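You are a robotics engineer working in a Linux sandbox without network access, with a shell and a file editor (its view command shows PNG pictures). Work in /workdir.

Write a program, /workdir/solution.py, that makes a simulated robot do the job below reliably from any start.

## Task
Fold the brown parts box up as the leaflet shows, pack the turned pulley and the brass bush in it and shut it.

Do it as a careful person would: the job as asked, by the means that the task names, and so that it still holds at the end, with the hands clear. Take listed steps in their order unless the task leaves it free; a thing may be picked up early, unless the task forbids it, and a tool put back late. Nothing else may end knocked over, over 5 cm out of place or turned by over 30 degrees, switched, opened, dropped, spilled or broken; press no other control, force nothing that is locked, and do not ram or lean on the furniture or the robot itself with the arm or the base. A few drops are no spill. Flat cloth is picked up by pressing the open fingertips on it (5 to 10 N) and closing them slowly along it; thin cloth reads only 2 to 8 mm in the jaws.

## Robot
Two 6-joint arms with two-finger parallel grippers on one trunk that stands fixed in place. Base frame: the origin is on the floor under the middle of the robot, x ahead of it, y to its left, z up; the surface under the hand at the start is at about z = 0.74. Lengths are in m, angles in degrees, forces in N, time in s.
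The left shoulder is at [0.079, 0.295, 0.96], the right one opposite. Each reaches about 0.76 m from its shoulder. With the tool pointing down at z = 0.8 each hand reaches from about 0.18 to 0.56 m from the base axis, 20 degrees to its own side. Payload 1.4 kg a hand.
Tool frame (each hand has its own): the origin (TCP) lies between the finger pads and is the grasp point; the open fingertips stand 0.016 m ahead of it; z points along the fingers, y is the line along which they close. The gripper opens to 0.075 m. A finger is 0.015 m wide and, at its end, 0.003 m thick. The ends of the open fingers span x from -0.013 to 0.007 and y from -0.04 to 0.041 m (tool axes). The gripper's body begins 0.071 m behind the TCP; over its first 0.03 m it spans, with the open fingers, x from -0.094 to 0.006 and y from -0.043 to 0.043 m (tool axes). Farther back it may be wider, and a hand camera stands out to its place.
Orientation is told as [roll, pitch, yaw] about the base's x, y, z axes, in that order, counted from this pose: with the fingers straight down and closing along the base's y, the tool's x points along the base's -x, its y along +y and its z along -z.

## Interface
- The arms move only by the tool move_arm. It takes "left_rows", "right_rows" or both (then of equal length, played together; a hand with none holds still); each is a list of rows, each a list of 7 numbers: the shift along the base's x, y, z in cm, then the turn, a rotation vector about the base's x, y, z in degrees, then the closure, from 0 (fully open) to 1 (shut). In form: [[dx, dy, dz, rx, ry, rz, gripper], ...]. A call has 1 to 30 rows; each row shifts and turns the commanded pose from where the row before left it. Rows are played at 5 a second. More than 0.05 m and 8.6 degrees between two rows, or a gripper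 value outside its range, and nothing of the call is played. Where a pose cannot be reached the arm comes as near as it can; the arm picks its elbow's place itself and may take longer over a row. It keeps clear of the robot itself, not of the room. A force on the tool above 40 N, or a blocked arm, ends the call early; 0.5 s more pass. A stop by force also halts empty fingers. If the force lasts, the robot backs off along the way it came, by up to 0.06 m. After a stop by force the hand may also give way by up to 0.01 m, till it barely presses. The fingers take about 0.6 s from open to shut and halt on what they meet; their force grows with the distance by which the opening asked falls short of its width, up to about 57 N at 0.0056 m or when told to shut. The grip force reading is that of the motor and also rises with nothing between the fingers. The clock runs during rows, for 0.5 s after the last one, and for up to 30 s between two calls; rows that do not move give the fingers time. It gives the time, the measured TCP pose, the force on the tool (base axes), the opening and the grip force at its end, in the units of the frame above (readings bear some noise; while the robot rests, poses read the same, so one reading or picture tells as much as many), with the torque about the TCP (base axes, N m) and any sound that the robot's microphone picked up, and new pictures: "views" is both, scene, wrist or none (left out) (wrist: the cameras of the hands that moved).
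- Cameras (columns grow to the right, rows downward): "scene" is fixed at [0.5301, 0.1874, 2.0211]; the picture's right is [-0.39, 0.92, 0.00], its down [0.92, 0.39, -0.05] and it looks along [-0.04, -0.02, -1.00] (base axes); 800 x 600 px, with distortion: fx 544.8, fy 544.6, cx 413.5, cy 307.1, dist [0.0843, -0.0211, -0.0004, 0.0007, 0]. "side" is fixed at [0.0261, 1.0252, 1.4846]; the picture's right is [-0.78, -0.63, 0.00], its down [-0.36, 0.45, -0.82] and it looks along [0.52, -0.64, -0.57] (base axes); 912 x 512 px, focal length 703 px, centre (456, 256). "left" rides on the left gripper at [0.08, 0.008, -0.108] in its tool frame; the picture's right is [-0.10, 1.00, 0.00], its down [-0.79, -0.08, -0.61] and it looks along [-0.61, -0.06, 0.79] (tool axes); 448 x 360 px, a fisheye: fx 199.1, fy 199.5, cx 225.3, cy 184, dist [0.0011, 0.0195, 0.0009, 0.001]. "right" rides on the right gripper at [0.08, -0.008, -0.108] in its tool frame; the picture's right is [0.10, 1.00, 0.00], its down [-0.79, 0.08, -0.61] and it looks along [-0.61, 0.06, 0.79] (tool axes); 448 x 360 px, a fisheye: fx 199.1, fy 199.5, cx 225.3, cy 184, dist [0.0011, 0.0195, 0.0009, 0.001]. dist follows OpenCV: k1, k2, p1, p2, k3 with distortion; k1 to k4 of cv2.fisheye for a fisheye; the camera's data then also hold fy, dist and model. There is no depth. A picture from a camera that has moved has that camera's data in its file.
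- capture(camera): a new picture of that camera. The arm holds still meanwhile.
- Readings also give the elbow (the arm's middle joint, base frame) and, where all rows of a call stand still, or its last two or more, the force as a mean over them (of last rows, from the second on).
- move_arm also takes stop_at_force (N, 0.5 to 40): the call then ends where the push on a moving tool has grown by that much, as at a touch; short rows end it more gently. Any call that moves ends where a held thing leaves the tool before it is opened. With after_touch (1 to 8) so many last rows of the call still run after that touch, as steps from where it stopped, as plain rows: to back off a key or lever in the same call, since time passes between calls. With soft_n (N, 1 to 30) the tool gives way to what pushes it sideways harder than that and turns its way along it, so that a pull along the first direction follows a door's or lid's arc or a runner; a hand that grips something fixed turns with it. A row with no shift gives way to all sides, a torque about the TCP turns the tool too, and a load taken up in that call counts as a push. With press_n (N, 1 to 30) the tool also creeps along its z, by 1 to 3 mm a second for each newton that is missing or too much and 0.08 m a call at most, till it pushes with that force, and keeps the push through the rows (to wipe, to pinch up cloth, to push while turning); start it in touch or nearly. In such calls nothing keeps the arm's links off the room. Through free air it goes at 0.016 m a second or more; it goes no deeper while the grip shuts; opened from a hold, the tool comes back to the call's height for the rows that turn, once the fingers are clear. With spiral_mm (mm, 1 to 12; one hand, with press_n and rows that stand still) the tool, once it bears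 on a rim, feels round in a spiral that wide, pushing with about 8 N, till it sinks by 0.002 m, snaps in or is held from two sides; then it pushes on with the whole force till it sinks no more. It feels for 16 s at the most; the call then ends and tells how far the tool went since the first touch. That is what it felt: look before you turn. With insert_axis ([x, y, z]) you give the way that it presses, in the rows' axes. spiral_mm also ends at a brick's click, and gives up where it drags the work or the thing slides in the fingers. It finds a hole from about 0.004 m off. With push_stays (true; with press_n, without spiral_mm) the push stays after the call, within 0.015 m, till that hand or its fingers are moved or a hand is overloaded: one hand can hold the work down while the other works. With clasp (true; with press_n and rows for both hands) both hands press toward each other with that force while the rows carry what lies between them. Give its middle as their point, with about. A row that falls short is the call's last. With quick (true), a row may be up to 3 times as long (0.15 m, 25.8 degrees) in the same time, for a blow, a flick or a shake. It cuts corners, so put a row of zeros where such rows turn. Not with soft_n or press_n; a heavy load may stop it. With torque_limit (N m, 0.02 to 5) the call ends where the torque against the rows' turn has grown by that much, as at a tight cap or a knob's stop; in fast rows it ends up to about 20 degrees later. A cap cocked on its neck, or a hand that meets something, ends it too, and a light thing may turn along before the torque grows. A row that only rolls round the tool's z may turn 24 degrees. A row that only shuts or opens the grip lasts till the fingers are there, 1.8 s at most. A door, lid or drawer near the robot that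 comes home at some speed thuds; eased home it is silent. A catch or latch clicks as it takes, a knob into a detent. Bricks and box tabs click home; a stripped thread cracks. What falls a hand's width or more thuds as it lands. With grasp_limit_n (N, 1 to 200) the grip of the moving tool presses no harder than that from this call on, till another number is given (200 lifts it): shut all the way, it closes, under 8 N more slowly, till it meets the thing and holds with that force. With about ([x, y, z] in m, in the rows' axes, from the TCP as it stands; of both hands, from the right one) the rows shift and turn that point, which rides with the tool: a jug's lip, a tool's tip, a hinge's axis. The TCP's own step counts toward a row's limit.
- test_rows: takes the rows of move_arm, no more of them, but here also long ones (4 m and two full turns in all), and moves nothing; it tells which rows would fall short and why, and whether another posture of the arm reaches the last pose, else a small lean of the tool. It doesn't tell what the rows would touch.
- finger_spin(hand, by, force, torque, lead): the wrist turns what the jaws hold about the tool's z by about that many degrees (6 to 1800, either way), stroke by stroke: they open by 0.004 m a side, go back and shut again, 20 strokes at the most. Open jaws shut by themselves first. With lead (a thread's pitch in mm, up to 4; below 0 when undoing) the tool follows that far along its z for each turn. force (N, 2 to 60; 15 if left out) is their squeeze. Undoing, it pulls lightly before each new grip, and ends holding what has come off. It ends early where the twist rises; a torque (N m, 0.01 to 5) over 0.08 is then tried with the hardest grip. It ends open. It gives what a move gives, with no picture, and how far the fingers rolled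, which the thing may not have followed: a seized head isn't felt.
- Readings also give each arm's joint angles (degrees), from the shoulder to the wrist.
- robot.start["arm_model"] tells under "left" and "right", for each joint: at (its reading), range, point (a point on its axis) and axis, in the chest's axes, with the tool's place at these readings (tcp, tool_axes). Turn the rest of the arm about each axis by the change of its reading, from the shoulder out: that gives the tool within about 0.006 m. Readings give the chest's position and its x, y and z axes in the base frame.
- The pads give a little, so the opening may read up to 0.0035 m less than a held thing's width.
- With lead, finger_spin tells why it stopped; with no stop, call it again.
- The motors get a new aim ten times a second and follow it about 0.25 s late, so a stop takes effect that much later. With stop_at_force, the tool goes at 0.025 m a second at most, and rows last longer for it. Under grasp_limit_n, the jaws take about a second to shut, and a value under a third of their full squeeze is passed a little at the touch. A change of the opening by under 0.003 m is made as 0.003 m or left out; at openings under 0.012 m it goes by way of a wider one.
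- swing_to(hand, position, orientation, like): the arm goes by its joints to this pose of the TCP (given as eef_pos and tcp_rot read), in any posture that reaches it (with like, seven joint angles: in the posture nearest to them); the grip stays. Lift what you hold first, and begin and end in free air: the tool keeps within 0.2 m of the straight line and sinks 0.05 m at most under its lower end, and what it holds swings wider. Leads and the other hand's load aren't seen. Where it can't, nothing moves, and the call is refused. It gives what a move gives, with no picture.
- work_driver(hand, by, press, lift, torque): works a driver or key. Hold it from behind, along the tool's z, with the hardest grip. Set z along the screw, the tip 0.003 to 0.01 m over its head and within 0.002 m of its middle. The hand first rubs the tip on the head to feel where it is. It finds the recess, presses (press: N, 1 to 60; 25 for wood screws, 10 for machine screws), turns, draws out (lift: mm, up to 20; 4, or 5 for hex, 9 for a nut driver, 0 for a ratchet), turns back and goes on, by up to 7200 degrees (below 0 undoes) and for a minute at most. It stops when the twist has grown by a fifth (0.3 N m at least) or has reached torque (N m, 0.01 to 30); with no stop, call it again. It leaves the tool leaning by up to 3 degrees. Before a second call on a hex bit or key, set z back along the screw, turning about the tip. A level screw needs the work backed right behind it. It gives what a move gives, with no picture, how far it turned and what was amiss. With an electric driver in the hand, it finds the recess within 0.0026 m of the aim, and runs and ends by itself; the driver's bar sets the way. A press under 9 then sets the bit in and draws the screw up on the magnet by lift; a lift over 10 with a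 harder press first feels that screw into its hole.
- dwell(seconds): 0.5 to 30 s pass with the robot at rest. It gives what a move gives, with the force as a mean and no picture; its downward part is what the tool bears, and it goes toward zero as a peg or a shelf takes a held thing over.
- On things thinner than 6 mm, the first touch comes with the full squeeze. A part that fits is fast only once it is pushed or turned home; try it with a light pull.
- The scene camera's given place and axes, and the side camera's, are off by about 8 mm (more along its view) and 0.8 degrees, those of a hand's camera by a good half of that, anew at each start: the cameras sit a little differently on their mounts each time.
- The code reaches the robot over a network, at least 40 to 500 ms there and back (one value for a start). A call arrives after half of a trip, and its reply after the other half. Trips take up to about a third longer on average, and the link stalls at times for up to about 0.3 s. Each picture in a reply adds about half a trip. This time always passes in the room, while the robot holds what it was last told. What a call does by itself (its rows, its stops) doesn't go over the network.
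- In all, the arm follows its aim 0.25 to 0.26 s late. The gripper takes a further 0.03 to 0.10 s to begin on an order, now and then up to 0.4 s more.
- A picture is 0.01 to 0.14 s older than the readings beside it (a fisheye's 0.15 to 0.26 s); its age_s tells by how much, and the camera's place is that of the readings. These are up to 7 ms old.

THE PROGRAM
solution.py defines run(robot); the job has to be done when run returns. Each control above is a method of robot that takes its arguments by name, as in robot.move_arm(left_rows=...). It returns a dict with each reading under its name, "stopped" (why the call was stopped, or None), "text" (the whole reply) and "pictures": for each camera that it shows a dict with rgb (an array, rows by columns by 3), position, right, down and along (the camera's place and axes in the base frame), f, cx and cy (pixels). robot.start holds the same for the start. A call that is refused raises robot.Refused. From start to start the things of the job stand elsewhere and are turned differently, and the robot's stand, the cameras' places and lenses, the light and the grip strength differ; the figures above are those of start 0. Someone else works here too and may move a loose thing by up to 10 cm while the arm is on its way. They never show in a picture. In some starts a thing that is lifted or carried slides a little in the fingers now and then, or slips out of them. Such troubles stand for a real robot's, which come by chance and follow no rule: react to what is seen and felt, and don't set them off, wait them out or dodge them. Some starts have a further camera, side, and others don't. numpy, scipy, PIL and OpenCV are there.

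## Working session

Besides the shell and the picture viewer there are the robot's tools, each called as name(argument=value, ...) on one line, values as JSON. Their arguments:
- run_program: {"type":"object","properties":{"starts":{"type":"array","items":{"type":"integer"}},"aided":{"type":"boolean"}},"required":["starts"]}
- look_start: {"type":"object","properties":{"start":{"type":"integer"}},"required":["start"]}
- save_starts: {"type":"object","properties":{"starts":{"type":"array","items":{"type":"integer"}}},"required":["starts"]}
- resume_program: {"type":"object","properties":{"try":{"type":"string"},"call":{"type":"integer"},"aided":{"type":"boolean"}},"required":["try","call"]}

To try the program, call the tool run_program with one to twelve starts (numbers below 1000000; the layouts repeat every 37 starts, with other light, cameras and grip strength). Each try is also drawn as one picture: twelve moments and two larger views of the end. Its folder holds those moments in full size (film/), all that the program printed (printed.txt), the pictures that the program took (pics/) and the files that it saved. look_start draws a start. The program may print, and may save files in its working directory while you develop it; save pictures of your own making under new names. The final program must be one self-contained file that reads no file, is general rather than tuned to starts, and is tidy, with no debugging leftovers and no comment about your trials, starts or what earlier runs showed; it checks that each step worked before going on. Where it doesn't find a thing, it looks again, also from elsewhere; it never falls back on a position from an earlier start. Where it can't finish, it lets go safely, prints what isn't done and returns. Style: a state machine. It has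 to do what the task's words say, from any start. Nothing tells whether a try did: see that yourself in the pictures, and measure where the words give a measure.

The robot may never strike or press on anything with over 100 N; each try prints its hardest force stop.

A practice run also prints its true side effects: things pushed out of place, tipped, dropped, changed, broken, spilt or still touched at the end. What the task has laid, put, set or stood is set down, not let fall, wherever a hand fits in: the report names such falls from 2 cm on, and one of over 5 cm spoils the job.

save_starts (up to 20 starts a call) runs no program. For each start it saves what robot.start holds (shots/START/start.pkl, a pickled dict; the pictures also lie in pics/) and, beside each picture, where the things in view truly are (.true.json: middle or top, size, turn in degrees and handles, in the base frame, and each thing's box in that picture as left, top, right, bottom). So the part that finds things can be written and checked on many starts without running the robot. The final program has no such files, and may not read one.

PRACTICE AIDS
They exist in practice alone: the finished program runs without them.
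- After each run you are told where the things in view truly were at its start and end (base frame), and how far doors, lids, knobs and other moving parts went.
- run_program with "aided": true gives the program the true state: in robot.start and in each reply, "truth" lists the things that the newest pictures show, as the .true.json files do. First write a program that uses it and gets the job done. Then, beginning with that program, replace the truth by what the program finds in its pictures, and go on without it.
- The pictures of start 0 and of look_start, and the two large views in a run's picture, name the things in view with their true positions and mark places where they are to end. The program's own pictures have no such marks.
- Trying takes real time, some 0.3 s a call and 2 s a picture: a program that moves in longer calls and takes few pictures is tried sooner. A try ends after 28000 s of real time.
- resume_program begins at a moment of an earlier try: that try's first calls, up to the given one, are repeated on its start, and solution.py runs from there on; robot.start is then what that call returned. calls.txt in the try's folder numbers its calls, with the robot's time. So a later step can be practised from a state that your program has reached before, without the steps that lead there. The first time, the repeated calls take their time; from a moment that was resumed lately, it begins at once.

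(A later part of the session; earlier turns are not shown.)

View /tmp/v.png

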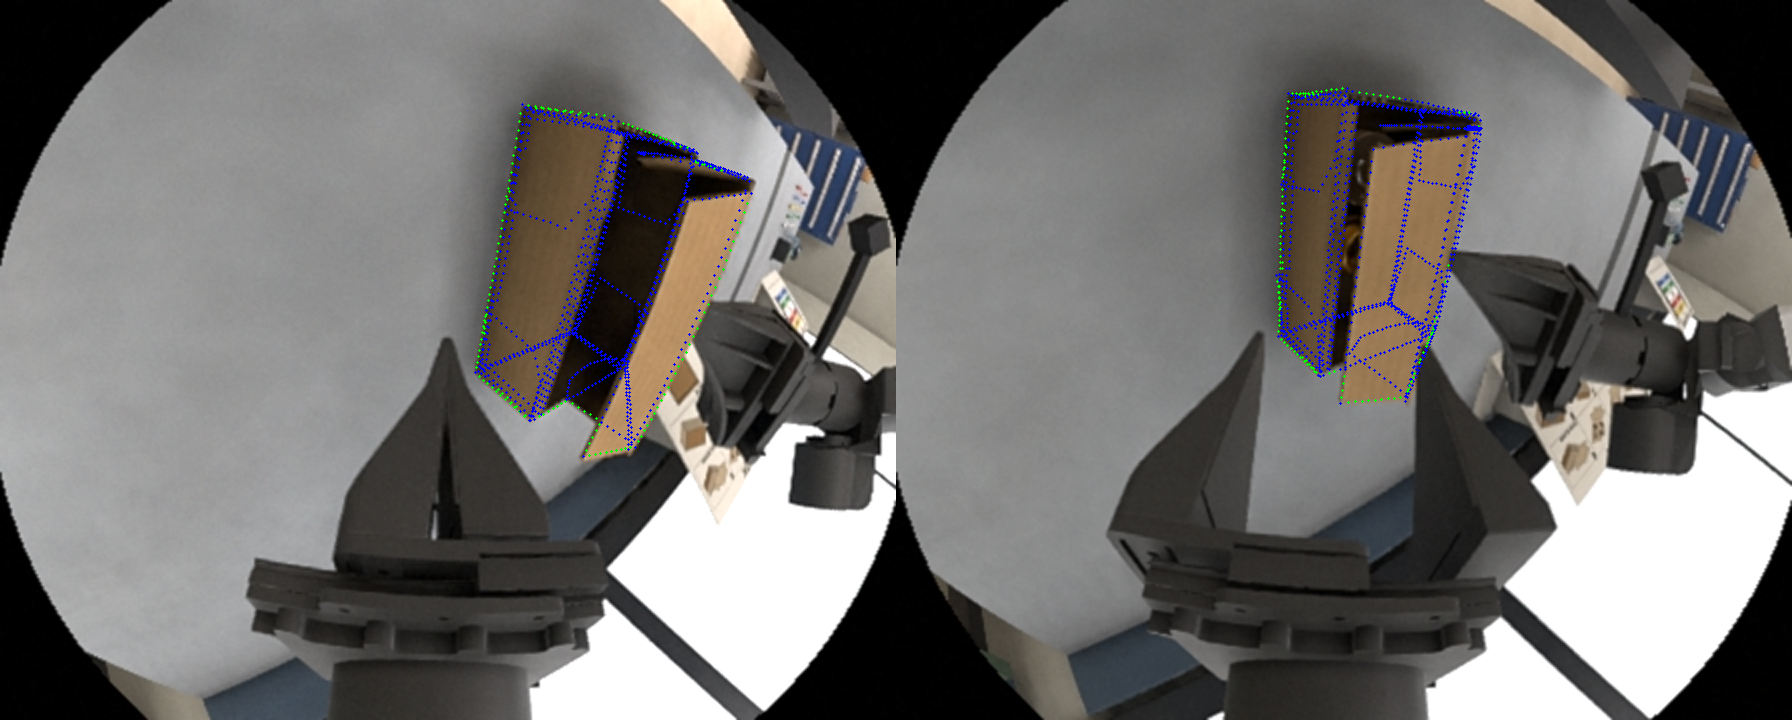

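```bash
cd /workdir; wc -l src/*.py; cat w/cfg.py; cat w/cfg_full.py
```

```text
   210 src/a_base.py
   209 src/b_arm.py
   216 src/c_view.py
   183 src/d_track.py
   165 src/e_rig.py
   177 src/f_poses.py
   202 src/g_plan.py
   333 src/h_hands.py
   362 src/j_job.py
  2057 total
TRACE='raise_back_wall tuck'.split()
PEEK='raise_back_wall tuck'.split()
GO=('shut',); PEEKGO=('shut',)
CAM='scene'
RESUME='/workdir/runs/097_start18/s_588.pkl'
STOP='check'
TRACE='push_blank carry_box poke fold_over turn_ear pick set_down back_off raise_back_wall tuck seat_tabs'.split()
PEEK='poke turn_ear fold_over raise_back_wall set_down seat_tabs tuck'.split()
CAM='scene'
MAXSET=3
```

```bash
cd /workdir; cat src/j_job.py
```

```text
# ---------------------------------------------------------------- the job

class Job(Hands):
    """A state machine: each state does one step, checks it and names the next state. After a setback the hands
    back off and the state begins again from what is seen."""

    TRIES = 5
    GOALS = {'survey': 'the box is not folded, the parts are not packed and the box is not shut',
             'pack': 'the parts are not both packed and the box is not shut',
             'shut': 'the box is not shut'}
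    CALIBRATION = ((0, 0, 130, 0, 0, 0), (-40, 40, 90, -15, 50, 15), (-40, -40, 70, 20, 70, -15), (30, 0, 60, 25, -20, 25),
                   (0, 50, 60, -10, -70, -25), (-60, -40, 60, 15, -50, 0), (0, 0, 60, 30, 0, -25))

    def __init__(self, robot):
        super().__init__(robot)
        self.views = [View(robot.start['pictures'][hand], self.arms[hand]) for hand in HANDS]
        self.setbacks, self.undone = Counter(), self.GOALS['survey']

    def run(self, state='survey'):
        while state != 'done':
            self.undone = self.GOALS.get(state, self.undone)
            try:
                state = self.enter(state)
            except (Setback, self.rig.robot.Refused) as setback:
                print(f'{state}: {setback}')
                self.setbacks[state] += 1
                self.back_off()
                if isinstance(setback, NoWay) and self.station and self.setbacks[state] > 1:
                    self.planner.shun(self.station, self.box.place)
                if self.setbacks[state] >= self.TRIES:
                    print(f'Stopped at the step "{state}": {self.undone}.')
                    return
        print('The box is folded, packed and shut.')

    def enter(self, state):
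        return getattr(self, state)()

    def back_off(self):
        """Lets go of everything and takes the hands out of the way."""
        for hand, arm in self.arms.items():
            if self.rig.carrying and hand == 'right' and arm.opening > 20:
                with suppress(Setback):
                    pose = arm.measured()
                    self.rig.move(hand, [raised(pose, 4 - pose.at[2], opening=0, step=5)], stop_at_force=8)
        self.rig.carrying = False
        for hand, arm in self.arms.items():
            with suppress(Setback):
                pose = arm.measured()
                opening = pose.opening + 14 if arm.aim.opening < pose.opening - .8 else pose.opening
                self.rig.move(hand, [pose._replace(opening=min(opening, FULL_OPENING))], rest=3, grasp_limit_n=200)
        low = [hand for hand, arm in self.arms.items() if arm.aimed().at[2] < 160]
        for step, waiting in (self.withdraw, low), (self.rig.resync, list(HANDS)), (self.park, list(HANDS)):
            for hand in HANDS * 2:
                if hand in waiting:
                    with suppress(Setback):
                        step(hand)
                        waiting.remove(hand)

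    # -------- getting ready

    def survey(self):
        """Looks at the table from high up and finds the flat blank."""
        def lookout(arm, heading, radius):
            return outward(arm, vec(*arm.root[:2], 290) + about_z(heading)[:, 0] * radius, 16, opening=0)

        for hand, arm in self.arms.items():
            self.rig.move(hand, [lookout(arm, azimuth(arm, arm.aimed().at), 260)])
        for heading, radius in (20, 200), (-35, 220):
            for side, (hand, arm) in zip((1, -1), self.arms.items()):
                self.rig.fly(hand, lookout(arm, side * heading, radius), 3)
                self.views.append(self.view(hand))
        for self.box.place in self.box.search(self.views + [View(self.rig.picture('scene'))]):
            if sum(self.box.locate(view.refresh(), calibrate=True) for view in self.views[::-1]) >= 2:
                self.room.draw([view.refresh() for view in self.views], self.box.place)
                return 'calibrate'
        self.box.place = None
        raise Setback('the flat blank is nowhere to be seen')

    def study_blank(self, rounds):
        """Looks at the flat blank in many postures, from which the arms' errors follow."""
        for hand in HANDS:
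            side = 1 if hand == 'left' else -1
            self.park(other(hand))
            for x, y, z, tilt, spin, lean in rounds:
                at = vec(*self.box.place[:2]) + (x, side * (y + 30), z)
                with suppress(NoWay):
                    self.fly(hand, self.viewpoint(hand, at, (tilt, tilt + 12), side * spin, side * lean), 3)
                    self.views.append(self.view(hand))
                    self.box.locate(self.views[-1], calibrate=True)
            if self.box.lessons[hand] < 3:
                raise Setback(f'the {hand} camera does not see the blank well')

    def calibrate(self):
        self.study_blank(self.CALIBRATION[:4])
        self.room.draw([view.refresh() for view in self.views], self.box.place)
        self.planner = Planner(self.rig, self.room)
        return 'clear'

    def clear(self):
        """Finds the parts and sets them down where the folding won't sweep them away."""
        for part in PARTS:
            seen = (self.spot_part(view, part, vec(400, -120), 280) for view in self.views[::-1] if view.arm.hand == 'right')
            if part.name not in self.parts and (at := next((at for at in seen if at is not None), None)) is not None:
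                self.parts[part.name] = at
        area = self.planner.work_area(self.box.place)
        for part in PARTS:
            at = self.parts[part.name] if part.name in self.parts else self.find(part)
            if area.query(at)[0] < 60 or self.planner.reach('right', at, PACKING_TILT) < 10:
                self.put_aside(part, area)
        return 'place'

    def place(self):
        self.park('right')
        self.look('left')
        self.bring_to('sides')
        self.study_blank(self.CALIBRATION[1:])
        return 'sides'

    # -------- the leaflet's steps

    def sides(self):
        for hand, fold in SIDES.items():
            if self.box.angles.get(fold.name, 0) < 81:
                self.bring_to('sides')
                if self.fold_over(hand, fold) < 81:
                    raise Setback(f'the {fold.name} does not stand')
                self.box.angles.update({f'{hand} {end} ear': -20 for end in END_NAME.values()})
        return 'ears'

    def ears(self):
        for ear in EARS:
            name = ear_name(*ear)
            if self.box.angles[name] < EAR_IN:
                self.bring_to(name)
                if self.turn_ear(*ear) < EAR_IN - 15:
                    raise Setback(f'the {name} has sprung back')
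        self.park(*HANDS)
        return 'front_wall'

    def front_angles(self):
        """The angles of the front wall, and of the inner wall against it."""
        wall, top, inner = (self.box.angles.get(name, 0) for name in ROLLED)
        return wall, top + inner

    def look_at_front(self):
        guesses = [dict(zip(ROLLED, (wall, min(bend, 45), max(bend - 45, 0))))
                   for wall in range(0, 90, 10) for bend in range(0, 130, 15)]
        self.look('right', guesses + [ROLLED], vec(-70, -110, 150))
        return self.front_angles()

    def front_wall(self):
        """Lifts the front wall and the inner wall off the table, so that the jaws get round them."""
        self.bring_to('front')
        self.park('right')
        self.hold('left', INNER_WALL.holder, INNER_WALL.holding)
        if self.front_angles()[1] < 25:
            self.approach('right', INNER_WALL.beyond(10, 0))
            self.poke('right', INNER_WALL, INNER_WALL.end, INNER_WALL.thrust, 4)
            self.box.angles['wall top'] = 41
            if self.look_at_front()[1] < 25:
                raise Setback('the inner wall is still flat')
        wall = self.front_angles()[0]
        if wall < 35:
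            fold = FRONT_WALL
            self.fly('right', self.above('right', in_world(self.box.place, FRONT_START), 88))
            self.go('right', FRONT_START, rest=1)
            if wall < 10:
                self.go('right', *CURL, rest=1)
                self.rig.wait(5)
            self.go('right', fold.beyond(25, 15, fold.lean, step=10), fold.beyond(15, 2, fold.lean), rest=1)
            self.go('right', fold.beyond(0, 2, fold.lean),
                    *(fold.push(angle, 14) for angle in np.linspace(14, fold.end, 10)), rest=1)
            self.rig.wait(8)
            self.go('right', fold.push(70, 14, 0), fold.push(55, 14, 0), fold.push(45, 14, 0, 15), fold.beyond(30, 45, fold.lean))
            self.box.angles['front wall'] = springs_back_to(86)
            if self.look_at_front()[0] < 35:
                raise Setback('the front wall does not stay up')
        self.withdraw('left')
        return 'roll'

    def roll(self):
        """Rolls the inner wall over the ears and presses its tabs into their slots."""
        self.bring_to('front')
        self.hold('left', ROLL_HOLDER)
        if self.box.angles['front wall'] < 80:
            entry = roll(35, 20, 30, 55, load=0)
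            self.fly('right', in_world(self.box.place, shifted(entry, 0, -20, 70)))
            self.go('right', entry._replace(step=15), rest=1)
            for pose in ROLL:
                self.go('right', pose)
            self.go('right', astride(28, 28, 3), astride(20, 33, 2), astride(9, 36), rest=1)
            self.box.angles.update(ROLLED)
        else:
            self.approach('right', astride(9, 36), 80)
        seated = any(self.seat_tabs() for _ in range(3))
        self.go('right', astride(90, 24)._replace(step=15))
        self.let_go('left')
        if self.look_at_front()[0] < 80 or not seated:
            raise Setback('the tabs have not clicked home')
        self.box.angles.update(ROLLED)
        return 'wings'

    def seat_tabs(self):
        """A hard pinch drags the tabs to their slots; a light one lets the rear pad take the inner wall down."""
        self.rig.heard = ''
        for opening in 30, 26, 22, 18, 14, 8, 0:
            self.go('right', astride(9, opening), rest=3)
        self.press_down((8, 18))
        self.go('right', astride(22, 24), rest=1)
        self.go('right', astride(22, 0), rest=5, grasp_limit_n=10)
        self.press_down((5, 10, 14, 18, 22) if self.arms['right'].opening < 12 else ())
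        return 'click' in self.rig.heard

    def press_down(self, forces):
        """Pushes the pinched wall down till both tabs click, and opens the jaws."""
        for force in forces:
            if self.rig.heard.count('click') < 2 and self.tip('right')[2] > 6:
                self.go('right', astride(self.tip('right')[2] - 2, 0, force=-force * Z), rest=2)
        height = self.tip('right')[2]
        self.go('right', astride(height, 0), rest=1)
        self.go('right', astride(height, 24), rest=2, grasp_limit_n=200)

    def wings(self):
        """The lid's wings and flap are creased while the lid still lies on the table, which backs them."""
        for hand, fold in WINGS.items():
            if self.box.angles.get(fold.name, 0) < 86:
                self.bring_to('wings')
                if self.fold_over(hand, fold) < 86:
                    raise Setback(f'the {fold.name} does not stand')
        return 'flap'

    def flap(self):
        self.bring_to('lid')
        if self.fold_over('left', FLAP) < 40:
            raise Setback('the flap does not stand')
        return 'back_wall'

    def look_at_lid(self):
        """The angles of the back wall and the lid."""
        self.look('left', between({'back wall': (0, 96), 'lid': (0, 96)}, 8), vec(-120, 80, 200))
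        return self.box.angles['back wall'], self.box.angles['lid']

    def hold_wall_top(self):
        self.park('left')
        self.hold('right', TOP_HOLDER, vec(0, 6, -22), 60)

    def raise_back_wall(self):
        """Pushes the lid from behind till the back wall stands."""
        wall, lid = self.box.angles['back wall'], max(0, self.box.angles.get('lid', 0))
        entry = lid_push(wall - 8, lid, gap=5)
        self.fly('left', in_world(self.box.place, shifted(entry, 0, 60, max(0, 80 - entry.at[2]))))
        self.go('left', shifted(entry, 0, 55, 0), entry, rest=1)
        self.go('left', *(lid_push(angle, lid, .7) for angle in sweep(wall, WALL_UP, 10)), rest=1)
        return lid

    def back_wall(self):
        self.bring_to('lid')
        self.hold_wall_top()
        if self.box.angles.get('back wall', 0) + self.box.angles.get('lid', 0) < 12:
            flap = self.box.angles['flap']
            self.approach('left', flap_pinch(0, flap, 30, 50), 50)
            self.go('left', flap_pinch(0, flap, 30, 50), flap_pinch(0, flap, 30))
            self.pinch_card('left', flap_pinch(0, flap, 0))
            lifts = [flap_pinch(angle, flap, 0) for angle in (10, 20, 26, 35, 43, 50, 55, 60)]
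            lifts = [pose for pose in lifts if self.reaches('left', pose)]
            self.go('left', *lifts, rest=1)
            self.rig.wait(6)
            self.go('left', *lifts[:1:-1])
            self.go('left', flap_pinch(26, flap, 30))
            self.go('left', flap_pinch(26, flap, 30, 50))
            self.box.angles['back wall'] = 18
        lid = self.raise_back_wall()
        self.rig.wait(6)
        self.go('left', *(lid_push(angle, lid) for angle in (80, 70, 60, 50)), lid_push(45, lid, gap=25))
        self.box.angles['back wall'] = 42
        self.withdraw('left')
        self.let_go('right')
        if self.look_at_lid()[0] < 30:
            raise Setback('the back wall does not stay up')
        return 'pack'

    def pack(self):
        """Sets the parts down in the box. One that has slipped into it is taken up again if the fingers fit."""
        self.box.foreign = .2
        for part in PARTS:
            if part.name not in self.packed:
                self.bring_to('lid')
                self.park('left')
                self.look('right')
                at = self.find(part)
                if not self.inside(at) and self.planner.reach('right', at, PACKING_TILT) < 5:
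                    self.put_aside(part, cKDTree(self.box.points() * (1, 1, 0)))
                if not self.inside(at) or self.grip_in_box(part):
                    tilt, start = self.pick(part, (PACKING_TILT, 5, 22))
                    slot = -part.slot if any(taken @ part.slot > 0 for taken in self.packed.values()) else part.slot
                    self.set_down(part, start, in_world(self.box.place, part_in_box(part, slot, tilt)), 80)
                    if not self.inside(self.find(part)):
                        raise Setback(f'the {part.name} is not in the box')
                self.packed[part.name] = self.in_box(self.parts.pop(part.name))
        return 'shut'

    def shut(self):
        """The left hand brings the lid over and then backs the box; the right one tucks the flap in."""
        self.park('right')
        self.look_at_lid()
        self.bring_to('lid')
        self.hold_wall_top()
        lid = self.raise_back_wall()
        self.box.angles.update({'back wall': 60, 'lid': max(lid, 45)})
        self.go('left', *(lid_push(WALL_UP, angle, 1.5) for angle in np.linspace(lid, max(lid, 46), 6)), rest=1)
        self.go('left', lid_push(WALL_UP, max(lid, 38), .5), rest=1)
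        self.go('right', TOP_HOLDER, shifted(TOP_HOLDER, 0, -4, 5), OFF_THE_TOP)
        self.go('left', *(lid_push(90, angle, 1.5) for angle in (48, 55, 60)), rest=1)
        self.box.angles.update({'back wall': 88, 'lid': 58})
        self.go('right', OFF_THE_TOP, rest=1)
        self.box.locate(self.view('right'), between({'lid': (48, 68), 'flap': (24, 64)}))
        self.go('right', BEFORE_TUCK, rest=3)
        self.box.locate(self.view('right'), between({'lid': (48, 68), 'flap': (24, 64)}))
        flap = self.box.angles['flap']
        self.go('right', Tuck(55, flap).front_only(38, 58, 20),
                Tuck(55, flap).front_only(38, 58), Tuck(55, max(68, flap + 8)).front_only(38, 58), rest=1)
        self.go('left', lid_push(90, 60, gap=20), lid_push(90, 60)._replace(at=vec(0, 100, 125)),
                BACKSTOP._replace(at=vec(0, 100, 70)), BACKSTOP._replace(at=vec(0, 85, 6), step=20),
                raised(BACKSTOP, 3, step=8), BACKSTOP._replace(step=5), BACKSTOP._replace(force=-15 * Z), rest=1)
        self.tuck()
        self.go('left', BACKSTOP._replace(at=vec(0, 88, 2)), BACKSTOP._replace(at=vec(0, 135, 50)))
        self.rig.wait(8)
        self.withdraw('right')
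        self.box.angles.update({'back wall': 89, 'lid': 91, 'flap': 88})
        self.park('right')
        return 'check'

    def tuck(self):
        correction = np.zeros(3)
        bending = [Tuck(lid, flap).front_only(lean, opening) for lid, flap, lean, opening in (
            (54, 72, 36, 58), (53, 80, 32, 54), (52, 90, 28, 50), (52, 100, 25, 46), (53, 110, 24, 42))]
        lowering = [[Tuck(*angles).both() for angles in stage]
                    for stage in ([(55, 116)], [(59, 116), (63, 116)], [(66, 115), (70, 112)])]
        entering = [[Tuck(72, 108).both()]] + [[Tuck(lid, 90).rear_only(lean, opening, vec(0, *force))] for lid, lean, opening, force in (
            (73, 28, 41, (2, -2)), (75, 22, 43, (1, -3)), (77, 16, 46, (0, -3)), (79, 10, 48, (0, -3)))]
        for number, stage in enumerate([bending, *lowering, *entering]):
            self.go('right', *(pose._replace(at=pose.at + correction) for pose in stage), rest=1)
            lag = stage[-1].at - self.tip('right')
            if number <= len(lowering):
                correction += np.clip(lag * (0, .5, .5), -3, 3)
        if lag[2] < -6:
            raise Setback('the flap has not gone in')
        self.go('right', *(Tuck(lid, 90).rear_only(lean, opening, -force * Z) for lid, lean, opening, force in (
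            (84, 4, 43, 3), (90, 0, 42, 4), (90, 0, 42, 7))), rest=2)

    def check(self):
        if sum(self.look_at_lid()) < 170:
            self.setbacks['shut'] += 1
            if self.setbacks['shut'] < self.TRIES:
                return 'shut'
            raise Setback('the lid does not stay shut')
        self.park(*HANDS)
        return 'done'


def run(robot):
    Job(robot).run()
```

```bash
cd /workdir; cat src/f_poses.py
```

```text
# ---------------------------------------------------------------- poses at the box, in the box frame

SIDE_NAME = {-1: 'left', 1: 'right'}
END_NAME = {-1: 'front', 1: 'back'}
EARS = (1, -1), (1, 1), (-1, -1), (-1, 1)
WALL_UP, EAR_IN, WALL_TOP, WALL_MIDDLE = 88, 76, 61, -57.5


def pressing(x, y, turn, z=CARD):
    return Pose(vec(x, y, z), turn, 0)


def jaws(front, lean, opening, force=NO_FORCE, step=8):
    """Jaws that open along Y and point toward +Y by `lean`, with the front finger's tip at a point."""
    return Pose(front + vec(0, cos(lean), sin(lean)) * opening / 2, pointing(0, lean, Y), opening, force, step)


def pinch(name, point, along, angles, flip, opening=0, step=15):
    """The pads on both faces of a panel, at a point and pointing in a direction given on the flat blank."""
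    R, shift = panel_frame(name, angles)
    y, z = flip * R[:, 2], R @ along
    return Pose(R @ vec(*point, CARD / 2) + shift, np.column_stack([cross(y, z), y, z]), opening, step=step)


def ear_name(sx, sy):
    return f'{SIDE_NAME[sx]} {END_NAME[sy]} ear'


def ear_pinch(sx, sy, angle, flip, opening=0, lift=0, side=WALL_UP):
    name = ear_name(sx, sy)
    return pinch(name, (sx * (127 + lift), sy * 96.3), -sx * X, {name: angle, PANELS[name].parent: side}, flip, opening)


def ear_holder(sx, sy):
    return pressing(-55 * sx, 12 - 124 * sy, pointing(90 - 90 * sx, tilt=20))


def wall_pinch(sx, flip, opening=0, lift=0):
    name = SIDE_NAME[sx] + ' side'
    return pinch(name, (sx * (128 + lift), 0), -sx * X, {name: 90}, flip, opening)


def flap_pinch(back_wall, flap, opening, out=0):
    angles = {'back wall': back_wall, 'flap': min(flap, 120 - back_wall)}
    along = vec(sin(8), -cos(8))
    return pinch('flap', (vec(22, 263) - out * along)[:2], along, angles, -1, opening, 12)


def lid_push(back_wall, lid, force=0., gap=0):
    """Shut fingers behind the lid, near its far end."""
    angles, turn = {'back wall': back_wall, 'lid': lid}, pointing(0, 38 + .15 * lid, -Y)
    _, along, across = panel_frame('lid', angles)[0].T
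    inward = -turn[:, 2] if back_wall + lid < 52 else along
    at = folded('lid', vec(0, 232.5), angles) - (21 + .15 * lid) * inward - (2 + gap) * across
    drag = along * np.interp(back_wall, [30, 70], [2, 0]) * (force > 0)
    return Pose(np.maximum(at, (-np.inf, -np.inf, 2)), turn, 0, across * force - drag, 14)


class Fold:
    """Poses of one fingertip that raises a panel lying on the table about its hinge."""

    POKE_LEAN = 9

    def __init__(self, name, length, heading, holder, end, lean=25, tilt=0, jam=0, hinge=None, opening=37.6, crease=150,
                 thrust=9):
        self.opening, self.crease, self.thrust = opening, crease, thrust
        self.name, self.length, self.heading, self.holder, self.end = name, length, heading, holder, end
        self.lean, self.tilt, self.jam, self.out = lean, tilt, jam, PANELS[name].out
        self.holding = 3 * self.out - 25 * Z
        self.hinge = vec(*PANELS[name].hinge[:2]) if hinge is None else hinge

    def ray(self, angle):
        return self.out * cos(angle) + Z * sin(angle)

    def polar(self, at):
        return np.hypot((at - self.hinge) @ self.out, at[2]), atan2(at[2], (at - self.hinge) @ self.out)

    def pose(self, at, lean, force=NO_FORCE, step=8, tilt=0):
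        turn = pointing(self.heading, lean, -self.out, tilt)
        return Pose(at, turn, self.opening, force, step, pad_point(turn, self.out, self.opening))

    def beyond(self, distance, height, lean=POKE_LEAN, force=NO_FORCE, step=5):
        return self.pose(self.hinge + self.out * (self.length + distance) + Z * height, lean, force, step)

    def poke(self, angle, push, lift, grow=0):
        """The pad pressed against the cut edge, which it takes along by friction."""
        at = self.hinge + self.ray(angle) * (self.length + grow * angle / 60)
        lean = self.POKE_LEAN - .4 * max(0, angle - 30)
        return self.pose(at, lean, lift * self.ray(angle + 90) - push * self.ray(angle), 6)

    def push(self, angle, start=9, load=1, gap=0):
        """The fingertip under the raised edge, then behind the panel."""
        along, across = self.ray(angle), self.ray(angle + 90)
        under = max(0, self.length * sin(min(start, 14)) - 1) / cos(self.lean)
        depth = np.interp(angle, [40, 80], [under, max(under, 12)])
        clear = CARD / 2 + gap + 3 * max(0, sin(angle - 90 + self.lean))
        at = self.hinge + Z * CARD / 2 + along * self.length - across * clear - depth * self.ray(max(angle, 90 - self.lean))
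        bending = self.crease * np.radians(.4 * angle + 8) / (self.length - depth) * np.clip((angle - start) / 15, 0, 1)
        force = across * (bending + self.jam * max(0, angle - 131)) - along * np.interp(angle, [40, 70, 100], [5, 2, 0])
        return self.pose(at, self.lean, load * force, 8, self.tilt * np.interp(angle, [40, 100], [0, 1]))

    def key_poses(self):
        return [self.beyond(12, 0), self.beyond(8, 0, self.lean), self.push(90), self.push(self.end)]


SIDES = {SIDE_NAME[sx]: Fold(SIDE_NAME[sx] + ' side', 58.2, 90, pressing(-46 * sx, 0, pointing(90, 17, sx * X)), 150,
                             jam=.5) for sx in (-1, 1)}
WINGS = {SIDE_NAME[sx]: Fold(SIDE_NAME[sx] + ' wing', 49.8, 90, pressing(-25 * sx, 180, pointing(90, 28, sx * X, 15)), 162,
                             lean=28, tilt=15) for sx in (-1, 1)}
FLAP = Fold('flap', 50, 0, pressing(0, 152, pointing(0, 25, Y)), 103, thrust=14)
INNER_WALL = Fold('inner wall', 60.6, 0, pressing(-19, 12, pointing(0, 15, -Y)), 85, hinge=vec(0, -123), thrust=11)
FRONT_WALL = Fold('front wall', 60, 0, INNER_WALL.holder, 86, lean=38, opening=0, crease=300)
FRONT_START = FRONT_WALL.beyond(65, 12, FRONT_WALL.lean, step=20)
ROLL_HOLDER = pressing(-25, 100, pointing(0, 15, -Y))
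TOP_HOLDER = pressing(0, WALL_MIDDLE, pointing(0, 38, Y), WALL_TOP)
OFF_THE_TOP = TOP_HOLDER._replace(at=vec(0, -160, 70))
BEFORE_TUCK = Pose(vec(0, -117, 148), TOP_HOLDER.turn, 58, step=25)
BACKSTOP = pressing(0, 62, pointing(0, 26, -Y), 0)


# Shut fingers under the inner wall that lift the front wall off the table with it.
CURL = [FRONT_WALL.pose(vec(0, y, z), FRONT_WALL.lean, vec(0, 3, 1) * load)
        for y, z, load in ((-132, 10, 0), (-127, 23, .5), (-122, 35, 1), (-116, 44, 1))]


def roll(front_wall, bend, lean, opening=None, load=1):
    """Jaws astride the front wall: the rear finger rolls the inner wall over, the front one backs the wall."""
    angles = {'front wall': front_wall, 'wall top': bend / 2, 'inner wall': bend / 2}
    rear = folded('inner wall', vec(10, -161.4), angles)
    opening = opening or min(70, (rear[1] + 64.5) / cos(lean))
    force = panel_frame('inner wall', angles)[0][:, 2] * min(4, bend / 15 + 1) * load
    return jaws(rear - vec(0, cos(lean), sin(lean)) * opening, lean, opening, force, 6)


ROLL = [roll(*row) for row in (
    (50, 35, 30, 55), (60, 48, 30, 55), (68, 62, 30, 55), (74, 76, 30, 55), (80, 88, 30, 55),
    (85, 100, 30), (88, 112, 28), (90, 125, 24), (90, 140, 20), (90, 152, 14), (90, 162, 9), (90, 170, 5))]


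def astride(height, opening, lean=0, force=NO_FORCE):
    """Jaws round the rolled front wall, the front finger against its outside."""
    return Pose(vec(10, -63.5 + max(opening, 11) / 2, height), pointing(0, lean, Y), opening, force, 4)


class Tuck:
    """Open jaws astride the flap's crease: the front tip bends the flap in, the rear one brings the lid down."""

    FLAP_ARM, LID_ARM, LID_LENGTH, LID_TORQUE = 30, 78, 113, 70

    def __init__(self, lid, flap):
        angles, give = {'back wall': 89, 'lid': lid, 'flap': flap}, vec(0, 2)
        self.front = folded('flap', vec(0, 232.5 + self.FLAP_ARM), angles) + give
        self.rear = folded('lid', vec(0, 119.6 + self.LID_ARM), angles) + give
        _, self.along_flap, across_flap = panel_frame('flap', angles)[0].T
        self.across_lid, self.flap = panel_frame('lid', angles)[0][:, 2], flap
        push = np.interp(flap, [55, 70, 95, 120], [0, 55, 95, 105]) / self.FLAP_ARM
        self.on_flap = across_flap * push
        self.lacking = self.LID_TORQUE - push * (self.FLAP_ARM + self.LID_LENGTH * cos(flap))
        self.across_flap = across_flap

    def front_only(self, lean, opening, gap=0):
        force = self.on_flap + self.along_flap * self.lacking / (self.LID_LENGTH * sin(self.flap))
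        return jaws(self.front - gap * self.across_flap, lean, opening, force * (gap == 0))

    def both(self):
        line = self.rear - self.front
        force = self.on_flap + self.across_lid * self.lacking / self.LID_ARM
        return jaws(self.front, atan2(line[2], line[1]), norm(line), force)

    def rear_only(self, lean, opening, force):
        return jaws(self.rear - vec(0, cos(lean), sin(lean)) * opening, lean, opening, force)


def part_in_box(part, at, tilt=PACKING_TILT, heading=0):
    return Pose(at + Z * (CARD + part.grip), pointing(heading, tilt=tilt), step=8)
```

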